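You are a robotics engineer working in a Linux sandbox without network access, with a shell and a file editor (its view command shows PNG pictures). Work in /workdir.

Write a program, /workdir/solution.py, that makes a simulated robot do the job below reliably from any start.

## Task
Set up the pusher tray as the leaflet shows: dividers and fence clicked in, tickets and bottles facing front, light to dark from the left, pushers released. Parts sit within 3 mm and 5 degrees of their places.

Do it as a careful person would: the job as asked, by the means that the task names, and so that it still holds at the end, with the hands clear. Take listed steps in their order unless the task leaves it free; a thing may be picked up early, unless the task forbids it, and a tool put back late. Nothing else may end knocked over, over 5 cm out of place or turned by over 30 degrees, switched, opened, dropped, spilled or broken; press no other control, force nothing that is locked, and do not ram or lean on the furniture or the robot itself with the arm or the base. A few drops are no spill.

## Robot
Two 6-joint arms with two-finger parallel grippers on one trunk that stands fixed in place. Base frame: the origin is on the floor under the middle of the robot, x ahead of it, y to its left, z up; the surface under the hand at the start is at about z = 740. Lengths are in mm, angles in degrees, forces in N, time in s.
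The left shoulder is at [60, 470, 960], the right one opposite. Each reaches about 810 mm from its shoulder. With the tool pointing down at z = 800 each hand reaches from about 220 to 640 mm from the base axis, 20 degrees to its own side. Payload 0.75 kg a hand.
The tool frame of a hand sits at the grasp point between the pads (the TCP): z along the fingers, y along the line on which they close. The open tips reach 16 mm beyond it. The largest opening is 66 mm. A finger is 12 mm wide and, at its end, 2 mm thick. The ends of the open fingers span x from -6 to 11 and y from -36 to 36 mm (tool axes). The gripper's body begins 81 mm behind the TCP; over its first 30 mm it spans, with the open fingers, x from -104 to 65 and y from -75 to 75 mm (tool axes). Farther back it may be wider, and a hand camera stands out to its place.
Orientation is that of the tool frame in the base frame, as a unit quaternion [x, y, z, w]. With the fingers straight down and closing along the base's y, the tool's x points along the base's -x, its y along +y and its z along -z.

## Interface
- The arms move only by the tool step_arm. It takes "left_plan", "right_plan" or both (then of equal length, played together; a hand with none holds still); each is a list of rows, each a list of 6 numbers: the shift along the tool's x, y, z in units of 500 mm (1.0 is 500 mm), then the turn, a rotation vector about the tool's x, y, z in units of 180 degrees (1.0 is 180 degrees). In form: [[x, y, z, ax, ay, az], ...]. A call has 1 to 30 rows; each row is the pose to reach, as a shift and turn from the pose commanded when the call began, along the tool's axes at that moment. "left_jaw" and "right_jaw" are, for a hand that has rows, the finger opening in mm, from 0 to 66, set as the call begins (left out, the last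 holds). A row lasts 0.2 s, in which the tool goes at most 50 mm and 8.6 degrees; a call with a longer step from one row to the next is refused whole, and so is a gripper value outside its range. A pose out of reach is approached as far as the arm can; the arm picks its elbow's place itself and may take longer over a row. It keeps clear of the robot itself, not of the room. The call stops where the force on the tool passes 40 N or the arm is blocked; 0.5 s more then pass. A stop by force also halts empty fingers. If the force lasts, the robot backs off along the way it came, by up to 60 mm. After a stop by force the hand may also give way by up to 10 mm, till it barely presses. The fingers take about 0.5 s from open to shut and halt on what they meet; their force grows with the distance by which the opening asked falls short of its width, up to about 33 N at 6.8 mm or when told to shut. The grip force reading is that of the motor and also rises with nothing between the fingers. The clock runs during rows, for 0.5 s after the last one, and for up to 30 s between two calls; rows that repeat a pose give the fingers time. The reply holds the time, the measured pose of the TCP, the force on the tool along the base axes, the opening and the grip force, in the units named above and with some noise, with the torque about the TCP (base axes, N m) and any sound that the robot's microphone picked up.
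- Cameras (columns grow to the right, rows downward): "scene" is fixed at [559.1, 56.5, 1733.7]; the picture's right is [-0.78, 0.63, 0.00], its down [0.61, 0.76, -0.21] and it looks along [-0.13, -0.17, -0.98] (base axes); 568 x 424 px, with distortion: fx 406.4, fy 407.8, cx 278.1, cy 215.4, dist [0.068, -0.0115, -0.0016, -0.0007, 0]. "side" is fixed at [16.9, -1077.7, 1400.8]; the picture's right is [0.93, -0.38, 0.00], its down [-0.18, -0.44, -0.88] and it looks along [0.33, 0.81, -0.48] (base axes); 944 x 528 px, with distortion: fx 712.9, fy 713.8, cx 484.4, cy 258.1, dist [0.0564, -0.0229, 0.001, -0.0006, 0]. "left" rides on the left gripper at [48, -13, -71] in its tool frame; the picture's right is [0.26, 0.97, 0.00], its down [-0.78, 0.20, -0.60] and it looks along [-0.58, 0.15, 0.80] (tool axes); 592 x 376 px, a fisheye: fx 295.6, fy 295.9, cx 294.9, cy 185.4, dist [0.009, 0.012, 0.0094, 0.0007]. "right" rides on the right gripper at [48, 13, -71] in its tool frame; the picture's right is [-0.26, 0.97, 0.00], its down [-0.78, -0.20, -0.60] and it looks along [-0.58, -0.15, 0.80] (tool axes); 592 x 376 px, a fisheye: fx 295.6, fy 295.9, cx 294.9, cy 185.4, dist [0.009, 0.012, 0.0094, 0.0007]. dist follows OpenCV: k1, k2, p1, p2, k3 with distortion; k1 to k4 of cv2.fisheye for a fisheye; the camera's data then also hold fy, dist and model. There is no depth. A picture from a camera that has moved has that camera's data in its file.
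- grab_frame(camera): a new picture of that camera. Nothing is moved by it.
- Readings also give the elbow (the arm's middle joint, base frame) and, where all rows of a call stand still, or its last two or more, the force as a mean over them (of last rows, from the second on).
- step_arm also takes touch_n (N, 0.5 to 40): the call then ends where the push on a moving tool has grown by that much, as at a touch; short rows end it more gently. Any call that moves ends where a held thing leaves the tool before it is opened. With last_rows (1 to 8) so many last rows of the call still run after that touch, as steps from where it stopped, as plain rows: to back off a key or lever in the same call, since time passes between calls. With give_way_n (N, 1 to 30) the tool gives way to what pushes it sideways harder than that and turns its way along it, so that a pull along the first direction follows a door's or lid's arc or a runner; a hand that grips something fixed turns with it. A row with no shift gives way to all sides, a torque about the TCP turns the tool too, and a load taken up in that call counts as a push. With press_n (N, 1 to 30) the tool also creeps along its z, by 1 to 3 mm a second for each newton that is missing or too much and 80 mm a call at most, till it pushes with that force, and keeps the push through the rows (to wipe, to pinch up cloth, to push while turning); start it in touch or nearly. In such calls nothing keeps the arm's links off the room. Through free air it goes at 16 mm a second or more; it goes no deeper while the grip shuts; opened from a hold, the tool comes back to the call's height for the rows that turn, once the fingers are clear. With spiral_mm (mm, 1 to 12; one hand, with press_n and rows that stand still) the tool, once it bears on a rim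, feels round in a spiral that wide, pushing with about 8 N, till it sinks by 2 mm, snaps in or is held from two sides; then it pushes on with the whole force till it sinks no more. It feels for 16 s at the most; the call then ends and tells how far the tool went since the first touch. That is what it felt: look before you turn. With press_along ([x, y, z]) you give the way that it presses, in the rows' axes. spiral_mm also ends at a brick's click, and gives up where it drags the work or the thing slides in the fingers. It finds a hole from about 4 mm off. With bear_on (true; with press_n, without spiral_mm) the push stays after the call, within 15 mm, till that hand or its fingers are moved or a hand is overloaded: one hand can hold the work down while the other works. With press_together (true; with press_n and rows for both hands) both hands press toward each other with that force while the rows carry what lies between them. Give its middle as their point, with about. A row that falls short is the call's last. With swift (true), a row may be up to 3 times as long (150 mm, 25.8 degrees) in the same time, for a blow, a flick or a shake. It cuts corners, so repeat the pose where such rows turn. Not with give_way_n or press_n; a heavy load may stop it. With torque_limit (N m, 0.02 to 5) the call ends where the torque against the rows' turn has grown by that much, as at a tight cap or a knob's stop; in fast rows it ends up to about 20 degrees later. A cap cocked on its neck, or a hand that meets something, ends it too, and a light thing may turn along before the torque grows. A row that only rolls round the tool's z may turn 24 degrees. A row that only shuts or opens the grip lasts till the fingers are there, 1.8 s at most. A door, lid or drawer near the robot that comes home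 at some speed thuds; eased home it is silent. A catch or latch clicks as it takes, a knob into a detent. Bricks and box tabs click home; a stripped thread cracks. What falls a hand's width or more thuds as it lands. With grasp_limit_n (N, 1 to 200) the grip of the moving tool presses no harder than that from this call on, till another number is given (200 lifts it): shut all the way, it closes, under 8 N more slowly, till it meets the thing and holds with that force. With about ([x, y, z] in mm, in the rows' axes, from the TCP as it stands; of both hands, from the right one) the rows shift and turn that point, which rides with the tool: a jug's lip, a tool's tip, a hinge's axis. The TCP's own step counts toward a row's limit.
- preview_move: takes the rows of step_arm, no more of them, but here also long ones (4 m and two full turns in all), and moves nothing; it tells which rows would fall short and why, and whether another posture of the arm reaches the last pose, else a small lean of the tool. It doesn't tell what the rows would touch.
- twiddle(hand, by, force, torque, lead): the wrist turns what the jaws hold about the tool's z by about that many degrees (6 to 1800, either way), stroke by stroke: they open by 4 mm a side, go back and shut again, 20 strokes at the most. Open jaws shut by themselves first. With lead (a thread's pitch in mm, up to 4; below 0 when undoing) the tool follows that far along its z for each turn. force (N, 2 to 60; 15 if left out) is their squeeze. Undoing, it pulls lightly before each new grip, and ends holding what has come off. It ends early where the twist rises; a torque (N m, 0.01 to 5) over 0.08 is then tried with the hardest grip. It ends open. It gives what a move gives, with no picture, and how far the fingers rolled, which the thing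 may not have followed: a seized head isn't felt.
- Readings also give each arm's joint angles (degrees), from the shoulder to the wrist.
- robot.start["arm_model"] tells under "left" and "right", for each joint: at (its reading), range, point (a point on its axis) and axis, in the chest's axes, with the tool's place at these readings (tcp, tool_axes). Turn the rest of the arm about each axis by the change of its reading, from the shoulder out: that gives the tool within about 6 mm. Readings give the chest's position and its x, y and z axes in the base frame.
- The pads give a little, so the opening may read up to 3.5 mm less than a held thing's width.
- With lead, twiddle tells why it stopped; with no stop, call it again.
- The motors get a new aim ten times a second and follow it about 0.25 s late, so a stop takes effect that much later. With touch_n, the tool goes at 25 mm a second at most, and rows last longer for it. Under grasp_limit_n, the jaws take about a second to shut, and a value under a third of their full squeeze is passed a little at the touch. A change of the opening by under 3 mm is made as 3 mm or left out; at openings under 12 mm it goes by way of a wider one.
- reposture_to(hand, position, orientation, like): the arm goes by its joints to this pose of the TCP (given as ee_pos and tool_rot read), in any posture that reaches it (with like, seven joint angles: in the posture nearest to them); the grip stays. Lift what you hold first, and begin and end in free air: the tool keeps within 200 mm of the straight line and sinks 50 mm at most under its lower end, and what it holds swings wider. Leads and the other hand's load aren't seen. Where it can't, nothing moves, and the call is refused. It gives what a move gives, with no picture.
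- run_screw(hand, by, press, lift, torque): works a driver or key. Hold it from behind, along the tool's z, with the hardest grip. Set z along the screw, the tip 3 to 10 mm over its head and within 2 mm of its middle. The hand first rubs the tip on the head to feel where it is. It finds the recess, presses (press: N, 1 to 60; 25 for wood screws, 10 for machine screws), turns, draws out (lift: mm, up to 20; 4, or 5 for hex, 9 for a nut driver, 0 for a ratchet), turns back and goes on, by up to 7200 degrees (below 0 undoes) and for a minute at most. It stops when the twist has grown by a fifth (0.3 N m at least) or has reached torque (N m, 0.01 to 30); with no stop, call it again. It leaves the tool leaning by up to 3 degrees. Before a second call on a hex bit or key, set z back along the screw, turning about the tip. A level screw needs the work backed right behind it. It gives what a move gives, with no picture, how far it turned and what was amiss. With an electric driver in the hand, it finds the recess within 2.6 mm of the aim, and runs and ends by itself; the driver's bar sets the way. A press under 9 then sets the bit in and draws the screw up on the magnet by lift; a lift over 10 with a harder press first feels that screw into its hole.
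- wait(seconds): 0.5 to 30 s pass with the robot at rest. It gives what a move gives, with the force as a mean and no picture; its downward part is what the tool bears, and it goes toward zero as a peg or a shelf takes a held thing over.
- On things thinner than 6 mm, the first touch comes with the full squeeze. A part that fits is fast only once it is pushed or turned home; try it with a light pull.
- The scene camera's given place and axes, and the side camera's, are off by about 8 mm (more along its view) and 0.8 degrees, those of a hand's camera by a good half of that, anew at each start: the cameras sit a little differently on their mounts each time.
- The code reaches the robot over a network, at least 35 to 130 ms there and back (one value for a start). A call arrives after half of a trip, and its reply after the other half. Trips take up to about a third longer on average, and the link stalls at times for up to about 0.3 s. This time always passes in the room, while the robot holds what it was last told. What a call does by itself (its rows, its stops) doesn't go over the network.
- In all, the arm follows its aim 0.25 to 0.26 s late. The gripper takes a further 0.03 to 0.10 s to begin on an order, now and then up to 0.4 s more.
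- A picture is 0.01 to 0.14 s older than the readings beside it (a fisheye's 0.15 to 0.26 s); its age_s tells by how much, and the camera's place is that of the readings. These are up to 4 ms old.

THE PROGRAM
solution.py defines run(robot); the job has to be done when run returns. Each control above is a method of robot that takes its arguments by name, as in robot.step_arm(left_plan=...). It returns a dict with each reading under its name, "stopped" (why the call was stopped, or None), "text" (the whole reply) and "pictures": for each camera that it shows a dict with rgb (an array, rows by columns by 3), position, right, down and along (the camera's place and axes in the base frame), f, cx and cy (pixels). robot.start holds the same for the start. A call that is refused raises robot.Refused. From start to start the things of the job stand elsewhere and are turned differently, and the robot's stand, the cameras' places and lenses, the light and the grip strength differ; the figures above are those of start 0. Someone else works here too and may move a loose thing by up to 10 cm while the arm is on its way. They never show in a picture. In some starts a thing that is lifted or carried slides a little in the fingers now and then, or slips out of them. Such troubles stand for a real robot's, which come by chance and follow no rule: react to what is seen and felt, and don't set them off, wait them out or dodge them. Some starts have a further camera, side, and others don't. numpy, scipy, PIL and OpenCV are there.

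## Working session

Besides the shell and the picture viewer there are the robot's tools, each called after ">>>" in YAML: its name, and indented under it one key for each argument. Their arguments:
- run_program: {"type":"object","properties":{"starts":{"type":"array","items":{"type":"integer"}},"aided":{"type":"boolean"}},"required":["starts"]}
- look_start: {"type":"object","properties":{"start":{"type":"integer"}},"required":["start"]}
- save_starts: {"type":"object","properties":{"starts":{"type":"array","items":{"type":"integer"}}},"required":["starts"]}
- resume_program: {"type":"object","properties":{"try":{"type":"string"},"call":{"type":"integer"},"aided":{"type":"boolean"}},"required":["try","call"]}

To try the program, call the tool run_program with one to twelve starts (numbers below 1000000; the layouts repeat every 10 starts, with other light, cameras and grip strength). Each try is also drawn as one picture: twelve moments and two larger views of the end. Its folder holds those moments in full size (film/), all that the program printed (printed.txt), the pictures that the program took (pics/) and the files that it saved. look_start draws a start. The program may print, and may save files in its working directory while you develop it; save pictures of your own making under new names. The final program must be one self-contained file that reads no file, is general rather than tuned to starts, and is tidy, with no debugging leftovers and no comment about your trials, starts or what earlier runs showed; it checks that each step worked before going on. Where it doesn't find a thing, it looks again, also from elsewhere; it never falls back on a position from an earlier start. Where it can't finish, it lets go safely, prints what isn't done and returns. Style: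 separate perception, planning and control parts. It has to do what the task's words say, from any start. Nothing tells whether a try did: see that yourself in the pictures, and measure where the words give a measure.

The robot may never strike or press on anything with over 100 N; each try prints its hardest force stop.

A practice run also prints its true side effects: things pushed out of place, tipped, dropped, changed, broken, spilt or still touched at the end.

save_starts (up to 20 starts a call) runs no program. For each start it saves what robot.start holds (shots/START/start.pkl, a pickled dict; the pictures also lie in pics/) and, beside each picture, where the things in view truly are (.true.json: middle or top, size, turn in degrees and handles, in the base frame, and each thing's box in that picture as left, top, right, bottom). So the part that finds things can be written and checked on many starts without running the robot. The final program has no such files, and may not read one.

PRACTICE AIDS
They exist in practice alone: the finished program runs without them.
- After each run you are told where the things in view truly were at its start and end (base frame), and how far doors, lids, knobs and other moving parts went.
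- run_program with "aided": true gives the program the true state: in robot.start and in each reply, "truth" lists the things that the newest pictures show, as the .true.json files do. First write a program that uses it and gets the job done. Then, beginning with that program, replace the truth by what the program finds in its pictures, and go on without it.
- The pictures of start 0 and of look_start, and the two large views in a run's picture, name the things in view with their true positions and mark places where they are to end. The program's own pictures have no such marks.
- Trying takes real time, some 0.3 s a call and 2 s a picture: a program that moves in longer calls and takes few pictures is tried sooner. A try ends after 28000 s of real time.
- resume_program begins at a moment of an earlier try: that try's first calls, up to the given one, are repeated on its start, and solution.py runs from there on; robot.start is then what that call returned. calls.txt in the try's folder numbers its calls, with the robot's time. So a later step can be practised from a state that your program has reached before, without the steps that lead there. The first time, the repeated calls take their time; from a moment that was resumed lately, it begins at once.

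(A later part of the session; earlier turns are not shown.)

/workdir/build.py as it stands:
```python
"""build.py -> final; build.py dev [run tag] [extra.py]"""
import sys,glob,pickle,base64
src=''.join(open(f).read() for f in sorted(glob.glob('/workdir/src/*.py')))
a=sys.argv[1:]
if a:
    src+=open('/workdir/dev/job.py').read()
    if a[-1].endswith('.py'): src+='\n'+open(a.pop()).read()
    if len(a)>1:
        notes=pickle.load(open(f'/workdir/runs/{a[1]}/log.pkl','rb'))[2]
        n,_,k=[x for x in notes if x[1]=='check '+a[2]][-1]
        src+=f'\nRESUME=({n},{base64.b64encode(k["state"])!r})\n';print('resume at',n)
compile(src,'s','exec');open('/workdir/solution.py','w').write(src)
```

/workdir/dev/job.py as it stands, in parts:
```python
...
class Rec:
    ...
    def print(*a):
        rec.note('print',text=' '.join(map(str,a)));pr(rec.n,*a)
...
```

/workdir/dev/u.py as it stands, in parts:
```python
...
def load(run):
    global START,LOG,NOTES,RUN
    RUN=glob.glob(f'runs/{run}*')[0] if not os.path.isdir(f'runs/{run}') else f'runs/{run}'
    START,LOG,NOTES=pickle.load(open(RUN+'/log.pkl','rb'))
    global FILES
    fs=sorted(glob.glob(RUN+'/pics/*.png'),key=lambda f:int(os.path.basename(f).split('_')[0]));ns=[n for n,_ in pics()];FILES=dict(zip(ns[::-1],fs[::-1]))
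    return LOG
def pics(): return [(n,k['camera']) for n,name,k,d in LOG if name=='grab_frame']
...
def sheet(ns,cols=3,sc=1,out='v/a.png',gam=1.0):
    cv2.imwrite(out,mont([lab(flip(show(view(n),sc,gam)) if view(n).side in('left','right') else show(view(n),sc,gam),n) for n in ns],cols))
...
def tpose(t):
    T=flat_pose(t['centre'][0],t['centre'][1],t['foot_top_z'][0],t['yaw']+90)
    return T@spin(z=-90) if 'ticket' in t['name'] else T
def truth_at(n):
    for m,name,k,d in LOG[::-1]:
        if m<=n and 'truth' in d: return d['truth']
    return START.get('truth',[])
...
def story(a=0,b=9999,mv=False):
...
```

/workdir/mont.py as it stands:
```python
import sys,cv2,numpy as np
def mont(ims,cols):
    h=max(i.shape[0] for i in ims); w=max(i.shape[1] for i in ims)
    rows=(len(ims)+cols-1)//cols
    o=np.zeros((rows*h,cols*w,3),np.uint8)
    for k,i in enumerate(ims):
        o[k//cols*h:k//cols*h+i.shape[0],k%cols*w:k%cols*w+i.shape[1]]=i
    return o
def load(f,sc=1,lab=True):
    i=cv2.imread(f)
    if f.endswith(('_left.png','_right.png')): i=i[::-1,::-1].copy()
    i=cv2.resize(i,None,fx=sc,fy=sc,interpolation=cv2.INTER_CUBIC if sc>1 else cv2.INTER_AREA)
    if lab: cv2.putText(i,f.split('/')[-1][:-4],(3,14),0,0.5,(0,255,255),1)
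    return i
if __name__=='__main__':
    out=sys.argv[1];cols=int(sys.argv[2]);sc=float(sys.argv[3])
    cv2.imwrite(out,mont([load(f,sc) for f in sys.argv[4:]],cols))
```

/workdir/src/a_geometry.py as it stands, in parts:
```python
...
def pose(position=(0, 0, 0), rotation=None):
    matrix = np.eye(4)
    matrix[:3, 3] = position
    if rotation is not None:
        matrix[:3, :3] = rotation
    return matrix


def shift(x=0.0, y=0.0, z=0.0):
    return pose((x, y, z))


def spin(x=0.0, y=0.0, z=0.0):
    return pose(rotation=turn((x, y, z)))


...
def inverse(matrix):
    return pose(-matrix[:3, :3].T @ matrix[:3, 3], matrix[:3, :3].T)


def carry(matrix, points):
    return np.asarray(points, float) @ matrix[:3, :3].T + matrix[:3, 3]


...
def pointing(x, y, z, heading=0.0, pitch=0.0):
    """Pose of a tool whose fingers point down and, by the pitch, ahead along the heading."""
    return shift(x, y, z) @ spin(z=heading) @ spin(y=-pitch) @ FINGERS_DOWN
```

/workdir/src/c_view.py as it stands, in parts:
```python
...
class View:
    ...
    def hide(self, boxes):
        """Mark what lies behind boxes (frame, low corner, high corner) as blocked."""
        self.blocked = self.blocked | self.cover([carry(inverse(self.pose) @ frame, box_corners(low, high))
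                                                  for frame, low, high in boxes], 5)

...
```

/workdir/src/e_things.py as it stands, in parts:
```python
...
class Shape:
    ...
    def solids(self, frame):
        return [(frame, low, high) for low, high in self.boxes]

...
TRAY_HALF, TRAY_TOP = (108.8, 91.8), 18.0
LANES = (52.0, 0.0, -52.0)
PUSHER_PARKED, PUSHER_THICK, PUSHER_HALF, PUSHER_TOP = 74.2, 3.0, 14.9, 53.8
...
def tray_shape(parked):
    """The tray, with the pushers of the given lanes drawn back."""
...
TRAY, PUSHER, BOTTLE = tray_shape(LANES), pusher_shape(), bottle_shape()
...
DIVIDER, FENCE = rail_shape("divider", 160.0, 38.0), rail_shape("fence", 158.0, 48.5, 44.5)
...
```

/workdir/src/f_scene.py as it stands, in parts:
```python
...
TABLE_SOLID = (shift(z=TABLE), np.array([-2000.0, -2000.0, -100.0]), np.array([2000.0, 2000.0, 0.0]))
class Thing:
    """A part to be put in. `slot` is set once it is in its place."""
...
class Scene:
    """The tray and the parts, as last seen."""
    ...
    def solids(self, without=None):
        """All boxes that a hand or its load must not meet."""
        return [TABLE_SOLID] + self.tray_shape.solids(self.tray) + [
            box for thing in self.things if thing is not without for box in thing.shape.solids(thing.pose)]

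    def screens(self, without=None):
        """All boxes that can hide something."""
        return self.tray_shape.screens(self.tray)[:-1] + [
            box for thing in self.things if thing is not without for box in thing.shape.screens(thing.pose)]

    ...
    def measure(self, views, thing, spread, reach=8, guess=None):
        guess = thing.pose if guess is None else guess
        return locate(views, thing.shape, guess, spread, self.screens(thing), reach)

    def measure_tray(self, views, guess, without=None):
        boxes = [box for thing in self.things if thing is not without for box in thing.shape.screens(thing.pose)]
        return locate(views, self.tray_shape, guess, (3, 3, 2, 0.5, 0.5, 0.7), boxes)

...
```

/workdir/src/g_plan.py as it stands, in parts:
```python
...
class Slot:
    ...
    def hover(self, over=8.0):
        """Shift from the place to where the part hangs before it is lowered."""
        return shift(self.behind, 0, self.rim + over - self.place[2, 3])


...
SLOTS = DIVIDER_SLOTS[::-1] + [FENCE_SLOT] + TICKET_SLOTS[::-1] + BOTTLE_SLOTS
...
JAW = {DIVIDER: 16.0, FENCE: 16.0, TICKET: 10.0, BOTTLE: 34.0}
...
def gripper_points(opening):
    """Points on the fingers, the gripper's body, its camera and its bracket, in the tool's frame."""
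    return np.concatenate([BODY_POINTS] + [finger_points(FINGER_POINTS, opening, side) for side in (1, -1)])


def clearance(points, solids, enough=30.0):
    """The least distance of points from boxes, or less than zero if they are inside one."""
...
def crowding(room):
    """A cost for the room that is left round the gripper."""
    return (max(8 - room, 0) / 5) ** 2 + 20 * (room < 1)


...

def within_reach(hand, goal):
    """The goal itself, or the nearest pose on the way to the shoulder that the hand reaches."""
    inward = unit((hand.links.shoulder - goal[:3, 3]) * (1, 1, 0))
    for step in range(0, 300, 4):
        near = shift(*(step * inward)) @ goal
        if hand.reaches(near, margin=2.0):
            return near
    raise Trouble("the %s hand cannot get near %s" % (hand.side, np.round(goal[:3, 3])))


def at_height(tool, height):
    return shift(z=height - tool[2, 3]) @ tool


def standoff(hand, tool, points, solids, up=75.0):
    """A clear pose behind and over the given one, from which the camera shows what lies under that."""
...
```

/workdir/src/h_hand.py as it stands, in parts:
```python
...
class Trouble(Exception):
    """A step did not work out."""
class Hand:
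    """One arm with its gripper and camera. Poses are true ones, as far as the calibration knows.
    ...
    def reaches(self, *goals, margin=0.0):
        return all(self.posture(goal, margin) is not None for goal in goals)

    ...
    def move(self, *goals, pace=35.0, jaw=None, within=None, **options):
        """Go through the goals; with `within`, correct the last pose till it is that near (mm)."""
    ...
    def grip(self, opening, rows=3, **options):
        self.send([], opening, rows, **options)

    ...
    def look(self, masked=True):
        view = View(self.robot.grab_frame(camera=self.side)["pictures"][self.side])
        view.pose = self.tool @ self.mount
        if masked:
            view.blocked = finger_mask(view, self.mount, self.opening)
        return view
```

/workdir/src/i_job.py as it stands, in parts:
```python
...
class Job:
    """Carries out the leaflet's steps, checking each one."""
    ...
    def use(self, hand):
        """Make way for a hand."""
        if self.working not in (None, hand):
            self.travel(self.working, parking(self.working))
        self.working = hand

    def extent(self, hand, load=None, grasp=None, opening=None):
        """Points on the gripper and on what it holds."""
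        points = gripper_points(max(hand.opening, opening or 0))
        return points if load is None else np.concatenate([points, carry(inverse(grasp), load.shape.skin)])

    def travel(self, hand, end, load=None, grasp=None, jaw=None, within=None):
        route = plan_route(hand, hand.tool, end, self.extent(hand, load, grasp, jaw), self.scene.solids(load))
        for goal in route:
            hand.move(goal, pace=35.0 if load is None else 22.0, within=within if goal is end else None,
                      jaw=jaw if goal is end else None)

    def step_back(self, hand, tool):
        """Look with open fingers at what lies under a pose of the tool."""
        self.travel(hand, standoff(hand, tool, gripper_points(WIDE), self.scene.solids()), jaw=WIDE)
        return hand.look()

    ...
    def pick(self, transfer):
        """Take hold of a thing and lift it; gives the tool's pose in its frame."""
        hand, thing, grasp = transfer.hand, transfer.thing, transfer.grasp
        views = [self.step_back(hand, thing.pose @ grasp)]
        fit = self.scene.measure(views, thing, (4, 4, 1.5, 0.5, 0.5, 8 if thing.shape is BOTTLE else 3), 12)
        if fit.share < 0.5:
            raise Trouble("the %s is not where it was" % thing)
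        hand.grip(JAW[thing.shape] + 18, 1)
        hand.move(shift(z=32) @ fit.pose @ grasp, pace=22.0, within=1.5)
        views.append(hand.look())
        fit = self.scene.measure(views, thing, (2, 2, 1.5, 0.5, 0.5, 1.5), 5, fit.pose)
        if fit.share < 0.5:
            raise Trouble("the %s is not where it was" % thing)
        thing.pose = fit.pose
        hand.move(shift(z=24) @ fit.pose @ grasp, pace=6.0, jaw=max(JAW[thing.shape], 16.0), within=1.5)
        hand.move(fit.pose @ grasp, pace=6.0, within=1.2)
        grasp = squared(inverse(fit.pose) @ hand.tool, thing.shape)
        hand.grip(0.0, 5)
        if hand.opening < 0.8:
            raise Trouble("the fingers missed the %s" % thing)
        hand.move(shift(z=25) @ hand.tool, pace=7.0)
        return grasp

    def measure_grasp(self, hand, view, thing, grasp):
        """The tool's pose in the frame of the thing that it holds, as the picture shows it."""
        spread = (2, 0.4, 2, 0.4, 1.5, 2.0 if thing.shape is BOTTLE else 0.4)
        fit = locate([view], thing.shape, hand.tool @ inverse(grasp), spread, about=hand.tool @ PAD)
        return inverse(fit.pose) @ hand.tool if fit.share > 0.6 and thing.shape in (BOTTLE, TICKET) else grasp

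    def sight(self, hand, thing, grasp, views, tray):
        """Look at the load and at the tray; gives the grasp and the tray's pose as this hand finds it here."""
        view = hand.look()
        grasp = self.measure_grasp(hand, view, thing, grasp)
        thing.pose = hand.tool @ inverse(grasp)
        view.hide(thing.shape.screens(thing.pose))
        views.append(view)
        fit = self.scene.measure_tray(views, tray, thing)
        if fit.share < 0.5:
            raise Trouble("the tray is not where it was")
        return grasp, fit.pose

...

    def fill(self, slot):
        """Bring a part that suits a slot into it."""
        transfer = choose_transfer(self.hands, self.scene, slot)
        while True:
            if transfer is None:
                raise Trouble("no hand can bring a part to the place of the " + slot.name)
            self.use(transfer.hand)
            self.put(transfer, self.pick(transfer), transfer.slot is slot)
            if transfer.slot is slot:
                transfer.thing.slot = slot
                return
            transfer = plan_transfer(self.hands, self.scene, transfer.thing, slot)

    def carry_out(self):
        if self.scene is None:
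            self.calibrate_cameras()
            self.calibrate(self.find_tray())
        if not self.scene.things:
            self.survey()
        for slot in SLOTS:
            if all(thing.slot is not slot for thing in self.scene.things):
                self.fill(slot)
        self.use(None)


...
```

```bash
cd /workdir && cat > dev/p1.py <<'E'
exec(open('/workdir/dev/u.py').read())
class R: pass
for s in (0,2,3,7,8,9):
    r=R();r.start=pickle.load(open(f'shots/{s}/start.pkl','rb'));H=[Hand(r,x) for x in('left','right')]
    t=[t for t in (lambda j:j if isinstance(j,list) else j['things'])(json.load(open(glob.glob(f'shots/{s}/pics/*scene.true.json')[0]))) if 'tray' in t['name']][0]
    tray=tpose(t);S=Scene(tray)
    for sl in SLOTS: th=Thing(sl.shape,tray@sl.place);th.slot=sl;S.things.append(th)
    for lane in LANES[:2]:
        S.tray_shape=tray_shape([l for l in LANES if l!=lane]);sol=S.solids();out=[]
        for lean in (0,10,15,20,25):
          res=[]
          for h in H:
            G=lambda u,p:tray@shift(u+1.5,lane,66)@spin(x=-h.sign*lean)@pointing(0,0,0,0,p)@shift(-2.7,0,-10)
            ok=lambda u,p:h.reaches(G(u,p),shift(z=15)@G(u,p))
            p0=next((p for p in range(-10,61,5) if ok(74.2,p)),None)
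            if p0 is None: continue
            c=clearance(carry(G(74.2,p0),gripper_points(42)),sol)
            end=next(((u,p) for u in range(10,78,2) for p in range(-15,p0+1,5) if ok(u,p) and clearance(carry(G(u,p),gripper_points(36)),sol)>2),None)
            res.append((p0,h.side[0],round(c),end))
          out.append(min(res) if res else None)
        print(s,lane,out)
E
python3 dev/p1.py
```

```text
0 52.0 [(15, 'r', 8, (18, -5)), (0, 'r', 5, (16, -15)), (-5, 'r', 2, (16, -15)), (-5, 'r', 0, (16, -15)), (-10, 'r', -1, (16, -15))]
0 0.0 [(0, 'r', 8, (14, -10)), (-10, 'r', 5, (16, -15)), (-10, 'r', 2, (16, -15)), (-10, 'r', 0, (16, -15)), (-10, 'r', -1, (16, -15))]
2 52.0 [(30, 'l', 0, None), (20, 'l', 5, (16, 0)), (15, 'l', 5, (16, -5)), (10, 'l', 5, (14, -10)), (5, 'l', 5, (14, -10))]
2 0.0 [(20, 'r', 4, (30, 10)), (10, 'r', 5, (28, 0)), (10, 'r', 2, (18, -10)), (5, 'r', 0, (18, -10)), (0, 'r', -2, (16, -15))]
3 52.0 [(20, 'r', 4, (26, 5)), (5, 'r', 5, (16, -15)), (-5, 'r', 2, (16, -15)), (-10, 'r', 0, (16, -15)), (-10, 'r', -1, (16, -15))]
3 0.0 [(-5, 'r', 8, (14, -10)), (-10, 'r', 5, (16, -15)), (-10, 'r', 2, (16, -15)), (-10, 'r', 0, (16, -15)), (-10, 'r', -1, (16, -15))]
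7 52.0 [(35, 'r', -6, None), (20, 'r', 5, (38, 10)), (15, 'r', 2, (34, 5)), (10, 'r', 0, (24, -5)), (5, 'r', -1, (18, -10))]
7 0.0 [(15, 'r', 8, (26, 5)), (5, 'r', 5, (16, -10)), (0, 'r', 2, (16, -15)), (-5, 'r', 0, (16, -15)), (-5, 'r', 0, (16, -15))]
8 52.0 [(35, 'l', -6, None), (25, 'l', -2, (18, 5)), (20, 'l', 4, (22, 5)), (15, 'l', 5, (20, 0)), (10, 'l', 5, (16, -5))]
8 0.0 [(25, 'r', -2, (30, 10)), (10, 'r', 5, (22, -5)), (5, 'r', 2, (18, -10)), (0, 'r', 0, (16, -15)), (-5, 'r', 0, (16, -15))]
9 52.0 [(20, 'l', 4, (26, 5)), (5, 'l', 6, (16, -10)), (0, 'l', 6, (16, -15)), (-5, 'l', 5, (14, -10)), (-5, 'l', 5, (14, -10))]
9 0.0 [(10, 'r', 8, (18, -5)), (0, 'r', 5, (16, -15)), (-5, 'r', 2, (16, -15)), (-10, 'r', 0, (16, -15)), (-10, 'r', -1, (16, -15))]
```

```bash
cd /workdir && python3 - <<'E'
p='src/g_plan.py';s=open(p).read()
s=s.replace('''def within_reach(hand, goal):''','''def pusher_grasp(x, lane, pitch, lean):
    """Pose of the tool in the tray's frame that holds a pusher by its side edges, with its face at x."""
    return shift(x + PUSHER_THICK / 2, lane, TRAY_TOP + PUSHER_TOP - 6) @ spin(x=lean) @ \\
        pointing(0, 0, 0, 0, pitch) @ shift(-2.7, 0, -10)


def pusher_jaw(lean):
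    """The opening of the fingers that leaves a pusher free."""
    return 2 * PUSHER_HALF + 7 + 0.2 * abs(lean)


def plan_release(hands, scene, lane):
    """Hand, lean, first pitch, and last place and pitch, to lead a pusher as near to its bottles as can be."""
    solids, options = scene.solids(without=lane), []
    for hand, size in itertools.product(hands, range(0, 30, 5)):
        lean = -hand.sign * size

        def room(x, pitch, spare):
            tool = scene.tray @ pusher_grasp(x, lane, pitch, lean)
            if not hand.reaches(tool, shift(z=20) @ tool):
                return -np.inf
            return clearance(carry(tool, gripper_points(pusher_jaw(lean) + spare)), solids)

        first = next((pitch for pitch in range(-5, 45, 5) if room(PUSHER_PARKED, pitch, 0) > -np.inf), None)
        if first is not None:
            x, last = next(((x, pitch) for x in range(16, 62, 3) for pitch in range(first, -15, -5)
                            if room(x, pitch, 0) > 2.5), (62, first))
            cost = x / 8 + (size / 14) ** 2 + ((first - last) / 15) ** 2 + crowding(room(PUSHER_PARKED, first, 4))
            options.append((cost, hand, lean, first, x, last))
    if not options:
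        raise Trouble("no hand reaches a pusher")
    return min(options, key=lambda option: option[0])[1:]


def within_reach(hand, goal):''')
open(p,'w').write(s)

p='src/f_scene.py';s=open(p).read()
s=s.replace('''        """All boxes that a hand or its load must not meet."""
        return [TABLE_SOLID] + self.tray_shape.solids(self.tray) + [
            box for thing in self.things if thing is not without for box in thing.shape.solids(thing.pose)]
''','''        """All boxes that a hand or its load must not meet, but for those of a thing or of a lane's pusher."""
        tray = tray_shape([lane for lane in self.parked if lane != without]) if without in LANES else self.tray_shape
        return [TABLE_SOLID] + tray.solids(self.tray) + [
            box for thing in self.things if thing is not without for box in thing.shape.solids(thing.pose)]
''')
s=s.replace("(3, 3, 2, 0.5, 0.5, 0.7), boxes)","(2, 2, 1.5, 0.4, 0.4, 0.5), boxes)")
open(p,'w').write(s)

p='src/i_job.py';s=open(p).read()
a=s.index("    def sight(self");b=s.index("    def fill(self")
s=s[:a]+'''    def sight_tray(self, views, tray, load=None):
        """The tray's pose as a hand finds it from where it is."""
        for chosen in (views, views[-1:]):
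            fit = self.scene.measure_tray(chosen, tray, load)
            if fit.share > 0.6:
                return fit.pose
        print("tray not seen", fit.share)
        return tray

    def sight(self, hand, thing, grasp, views, tray):
        """Look at the load and at the tray; gives the grasp and the tray's pose."""
        view = hand.look()
        grasp = self.measure_grasp(hand, view, thing, grasp)
        thing.pose = hand.tool @ inverse(grasp)
        view.hide(thing.shape.screens(thing.pose))
        views.append(view)
        return grasp, self.sight_tray(views[-2:], tray, thing)

    def put(self, transfer, grasp, for_good):
        """Carry the held thing to its slot, lower it in and let go."""
        hand, thing, slot, place = transfer.hand, transfer.thing, transfer.slot, transfer.place
        tray, views = self.scene.tray, []
        post = standoff(hand, tray @ slot.hover() @ place @ grasp, self.extent(hand, thing, grasp),
                        self.scene.solids(thing), 30.0)
        self.travel(hand, post if thing.shape is not BOTTLE else tray @ slot.hover(30) @ place @ grasp, thing, grasp)
        grasp, tray = self.sight(hand, thing, grasp, views, tray)
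        if thing.shape is not BOTTLE:
            self.travel(hand, tray @ slot.hover(20) @ place @ grasp, thing, grasp)
        for along, across in TRIES:
            aside = shift(along, across) if thing.shape is not BOTTLE else shift(0, along)
            hand.move(tray @ slot.hover(11) @ place @ aside @ grasp, pace=5.0)
            grasp, tray = self.sight(hand, thing, grasp, views, tray)
            if self.lower(hand, thing, slot, tray, place @ aside @ grasp, for_good):
                break
            print("retry", slot.name)
            hand.move(at_height(hand.tool, (tray @ slot.hover(16) @ place @ grasp)[2, 3]), pace=5.0)
        else:
            raise Trouble("the %s does not go in" % thing)
        hand.lean(np.zeros(3))
        hand.grip(JAW[thing.shape])
        thing.pose = self.scene.tray @ place
        hand.move(shift(z=34) @ hand.tool, pace=7.0)
        view = self.step_back(hand, tray @ place @ grasp)
        tray = self.sight_tray([view], tray)
        fit = self.scene.measure([view], thing, (3, 2, 2, 2, 2, 2), guess=tray @ place)
        thing.pose = self.scene.tray @ inverse(tray) @ fit.pose

    def lower(self, hand, thing, slot, tray, tool, for_good):
        """Lower the held thing till the tool has the given pose in the tray; tells whether it went in."""
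        def too_high(goal):
            return hand.tool[2, 3] - goal[2, 3]

        hand.move(tray @ slot.hover(4) @ tool, pace=3.0)
        goal = tray @ tool
        if thing.shape in (DIVIDER, FENCE):
            hand.move(shift(z=1.0) @ goal, pace=2.5, free=False)
            hand.lean(np.array([0, 0, -3.0]), hold=2)
            return self.click_in(hand) if for_good and too_high(goal) < 4.5 else too_high(goal) < 2.0
        inside = tray @ slot.hover(-8) @ tool
        hand.move(inside, pace=2.5, free=False)
        if too_high(inside) > 3.8:
            return False
        if slot.behind:
            hand.move(tray @ shift(slot.behind, 0, 5) @ tool, pace=6.0)
            hand.move(tray @ shift(0, 0, 4) @ tool, pace=4.0, free=False)
        hand.move(shift(z=0.5) @ goal, pace=2.0, free=False)
        hand.lean(np.array([0, 0, -1.5]), hold=2)
        return too_high(goal) < 4.0

    def click_in(self, hand):
        for force in (8.0, 14.0, 20.0, 25.0):
            if "snap" in hand.heard:
                break
            hand.lean(np.array([0, 0, -force]), hold=2)
        return "snap" in hand.heard

    def release(self, lane):
        """Draw a pusher off its catch, lead it up to the bottles and let it go."""
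        hand, lean, first, x, last = plan_release(self.hands, self.scene, lane)
        print("pusher", hand.side, lean, first, x, last)
        self.use(hand)
        grasp = pusher_grasp(PUSHER_PARKED, lane, first, lean)
        tray = self.sight_tray([self.step_back(hand, self.scene.tray @ grasp)], self.scene.tray)
        hand.grip(pusher_jaw(lean) + 4, 1)
        self.travel(hand, within_reach(hand, shift(z=62) @ tray @ grasp))
        hand.move(shift(z=20) @ tray @ grasp, pace=10.0)
        hand.move(tray @ grasp, pace=5.0)
        hand.grip(0.0, 6, grasp_limit_n=15.0)
        if not 24 < hand.opening < 40:
            raise Trouble("the fingers missed a pusher")
        held = shift(*(hand.tool - tray @ grasp)[:3, 3])
        hand.move(*(held @ tray @ pusher_grasp(*values, lean) for values in
                    np.linspace((PUSHER_PARKED, lane, first), (x, lane, last), 4)[1:]), pace=5.0, free=False)
        hand.grip(pusher_jaw(lean), grasp_limit_n=200.0)
        self.scene.parked.remove(lane)
        self.scene.tray_shape = tray_shape(self.scene.parked)
        hand.move(tray @ shift(8, 0, 20) @ inverse(tray) @ hand.tool, pace=5.0)
        hand.move(within_reach(hand, shift(z=45) @ hand.tool), pace=10.0)
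        hand.look()

'''+s[b:]
s=s.replace("        self.use(None)\n","        for lane in list(self.scene.parked):\n            self.release(lane)\n        self.use(None)\n")
s=s.replace("the tool's frame\n","the tool's frame\n# Where a part is aimed at each try, along and across itself.\nTRIES = ((0, 0), (0, 0), (3.5, 0), (-3.5, 0), (0, 3), (0, -3), (7, 0), (-7, 0))\n",1)
s=s.replace("hand.move(shift(z=32) @ fit.pose @ grasp, pace=22.0, within=1.5)","hand.move(shift(z=34) @ fit.pose @ grasp, pace=15.0)")
s=s.replace('''        hand.move(shift(z=24) @ fit.pose @ grasp, pace=6.0, jaw=max(JAW[thing.shape], 16.0), within=1.5)
        hand.move(fit.pose @ grasp, pace=6.0, within=1.2)
''','''        hand.move(shift(z=22) @ fit.pose @ grasp, pace=6.0, jaw=max(JAW[thing.shape], 16.0))
        hand.move(fit.pose @ grasp, pace=6.0, within=2.0)
''')
open(p,'w').write(s)
E
cat > dev/x2.py <<'E'
def experiment(rb):
    J=Job(rb)
    for h in J.hands: h.bias=np.zeros(6)
    J.carry_out()
E
python3 build.py dev 010_start34 "end" dev/x2.py
```

```text
resume at 639
```

>>> resume_program:
  try: "010_start34"
  call: 639
  aided: true

```text
start 34: the program ran to its end; ended at 1001 s after 38 calls; force stops 0; side effects: none; picture: runs/012_start34/film.png
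truly, at the start (base frame, mm): pusher tray middle [384.0, -68.0, 749.0], turned -79.0 degrees; ivory price ticket middle [301.0, 195.0, 766.0], turned -107.0 degrees; flat ivory foundation bottle middle [347.0, -238.0, 787.0], turned -78.0 degrees; flat ivory foundation bottle middle [422.0, -378.0, 787.0], turned -70.0 degrees; flat ivory foundation bottle middle [503.0, -308.0, 787.0], turned -68.0 degrees; tan price ticket middle [280.0, 129.0, 766.0], turned -107.0 degrees; flat tan foundation bottle middle [321.0, -319.0, 787.0], turned -89.0 degrees; flat tan foundation bottle middle [446.0, -242.0, 787.0], turned -71.0 degrees; flat tan foundation bottle middle [541.0, -413.0, 787.0], turned -75.0 degrees; cocoa price ticket middle [321.0, 262.0, 766.0], turned -107.0 degrees; flat cocoa foundation bottle middle [289.0, -403.0, 787.0], turned -110.0 degrees; flat cocoa foundation bottle middle [383.0, -307.0, 787.0], turned -81.0 degrees; flat cocoa foundation bottle middle [508.0, -244.0, 787.0], turned -93.0 degrees; lane divider middle [552.0, 285.0, 759.0], turned -101.0 degrees; lane divider middle [569.0, 211.0, 759.0], turned -73.0 degrees; lane divider middle [522.0, 138.0, 759.0], turned -87.0 degrees
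truly, at the end (base frame, mm): pusher tray middle [383.0, -68.0, 749.0], turned -79.0 degrees; ivory price ticket middle [276.0, -34.0, 772.0], turned -80.0 degrees; flat ivory foundation bottle middle [312.0, -28.0, 805.0], turned -79.0 degrees; flat ivory foundation bottle middle [363.0, -19.0, 805.0], turned -79.0 degrees; flat ivory foundation bottle middle [337.0, -22.0, 805.0], turned -79.0 degrees; tan price ticket middle [286.0, -86.0, 767.0], turned -79.0 degrees; flat tan foundation bottle middle [347.0, -73.0, 805.0], turned -79.0 degrees; flat tan foundation bottle middle [322.0, -79.0, 805.0], turned -79.0 degrees; flat tan foundation bottle middle [373.0, -70.0, 805.0], turned -79.0 degrees; cocoa price ticket middle [295.0, -137.0, 767.0], turned -79.0 degrees; flat cocoa foundation bottle middle [383.0, -122.0, 805.0], turned -79.0 degrees; flat cocoa foundation bottle middle [332.0, -131.0, 805.0], turned -79.0 degrees; flat cocoa foundation bottle middle [357.0, -125.0, 805.0], turned -79.0 degrees; lane divider middle [385.0, 12.0, 771.0], turned -79.0 degrees; lane divider middle [395.0, -39.0, 771.0], turned -79.0 degrees; lane divider middle [405.0, -90.0, 771.0], turned -79.0 degrees
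639 pusher left -10 0 16 -5
651 pusher right 5 0 16 -10
664 pusher right 0 -5 16 -5
calls 677 cpu 5
```

```bash
cd /workdir && cat > dev/f4.py <<'E'
exec(open('/workdir/dev/u.py').read())
load(sys.argv[1]);story(0,9999,True) if 0 else 0
for n,name,k,d in LOG:
    if 'truth' in d: print(n,[(t['centre'],t['foot_top_z']) for t in d['truth'] if 'ticket' in t['name']])
story(639,651,True)
sheet([n for n,_ in pics()],3,0.75)
E
python3 dev/f4.py 012_start34
```

```text
641 [([276.0, -34.0, 772.0], [746.0, 799.0]), ([286.0, -86.0, 767.0], [746.0, 788.0]), ([295.0, -137.0, 767.0], [746.0, 788.0])]
651 [([276.0, -34.0, 772.0], [746.0, 799.0]), ([286.0, -86.0, 767.0], [746.0, 788.0]), ([295.0, -137.0, 767.0], [746.0, 788.0])]
654 [([276.0, -34.0, 772.0], [746.0, 799.0]), ([286.0, -86.0, 767.0], [746.0, 788.0]), ([295.0, -137.0, 767.0], [746.0, 788.0])]
664 [([276.0, -34.0, 772.0], [746.0, 799.0]), ([286.0, -86.0, 767.0], [746.0, 788.0]), ([295.0, -137.0, 767.0], [746.0, 788.0])]
666 [([276.0, -34.0, 772.0], [746.0, 799.0]), ([286.0, -86.0, 767.0], [746.0, 788.0]), ([295.0, -137.0, 767.0], [746.0, 788.0])]
676 [([276.0, -34.0, 772.0], [746.0, 799.0]), ([286.0, -86.0, 767.0], [746.0, 788.0]), ([295.0, -137.0, 767.0], [746.0, 788.0])]
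639 PRINT pusher left -10 0 16 -5
640 ['w', 'follow'] 416.5 -0.5 890.7 miss 0.2 0.8 0.0 F -9.0 12.3 -0.9 w 66.0  
641    tray measure_tray 0.91/244 | d -1.0 0.3 0.1 0.1 -0.0 -0.1 | err -1.0 0.3 0.1 0.1 -0.0 -0.1
642 ['w', 'grip'] 415.6 -1.2 890.3  F -9.5 13.2 -1.1 w 42.8  
643 ['w', 'follow'] 448.7 14.4 878.1 miss 4.2 2.8 0.2 F -11.7 13.9 -1.5 w 42.8  
644 ['w', 'follow'] 449.4 4.6 830.1 miss -0.2 -0.9 -5.8 F -1.5 2.2 0.6 w 42.8  
645 ['w', 'follow'] 448.7 5.3 816.3 miss -0.9 -0.2 0.4 F 1.6 -2.0 2.9 w 42.8  
646 ['w', 'grip'] 448.6 5.6 815.2  F 2.8 -3.1 4.7 w 31.3  
647 ['w', 'follow'] 390.1 -6.2 815.5 miss -2.4 -0.5 0.6 F 9.1 -11.2 -1.1 w 30.9  
648 ['w', 'grip'] 389.8 -7.3 816.0  F 2.4 -3.2 -3.0 w 38.8  
649 ['w', 'follow'] 396.9 -6.1 836.9 miss -0.7 -0.3 0.9 F 0.1 -0.5 -5.3 w 38.8  
650 ['w', 'follow'] 397.2 -6.0 882.4 miss 0.3 0.2 0.5 F 0.6 -0.1 -5.2 w 38.8  
651 PRINT pusher right 5 0 16 -10
```

View /workdir/v/a.png

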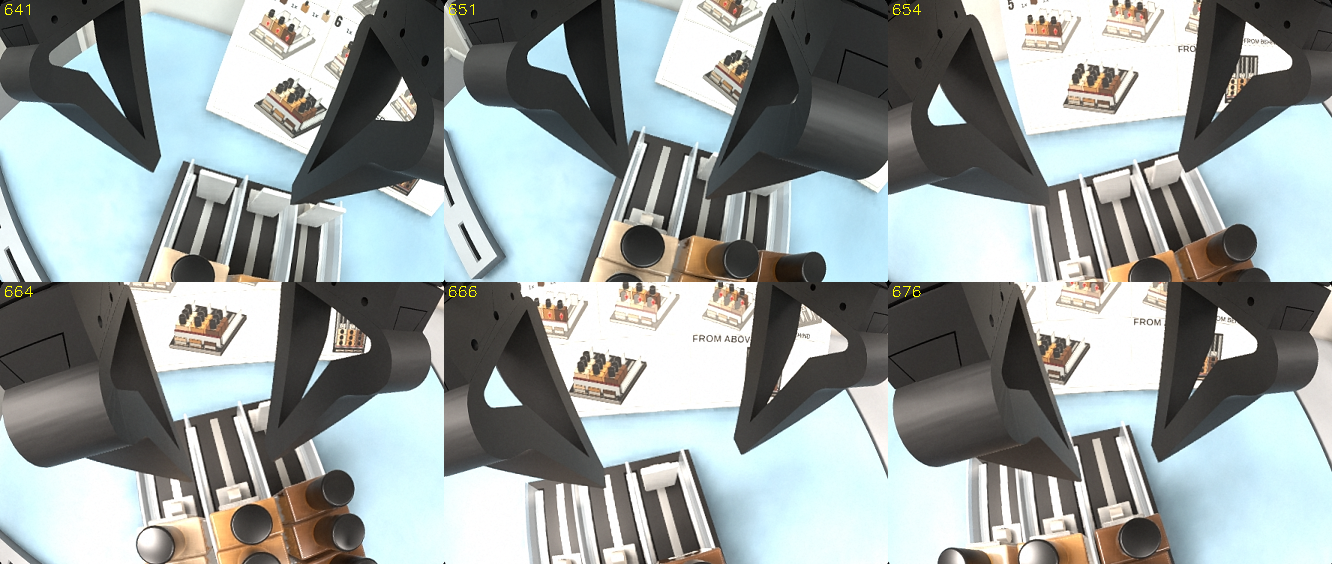

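```bash
cd /workdir && python3 - <<'E'
exec(open('/workdir/dev/u.py').read())
load('010_start34');print([(t['centre'],t['foot_top_z']) for t in truth_at(9999) if 'ticket' in t['name']])
E
sed -i '/print("pusher", hand.side/d' src/i_job.py; python3 build.py dev
```

```text
[([277.0, -34.0, 767.0], [746.0, 788.0]), ([286.0, -87.0, 767.0], [746.0, 788.0]), ([296.0, -137.0, 767.0], [746.0, 788.0])]
```

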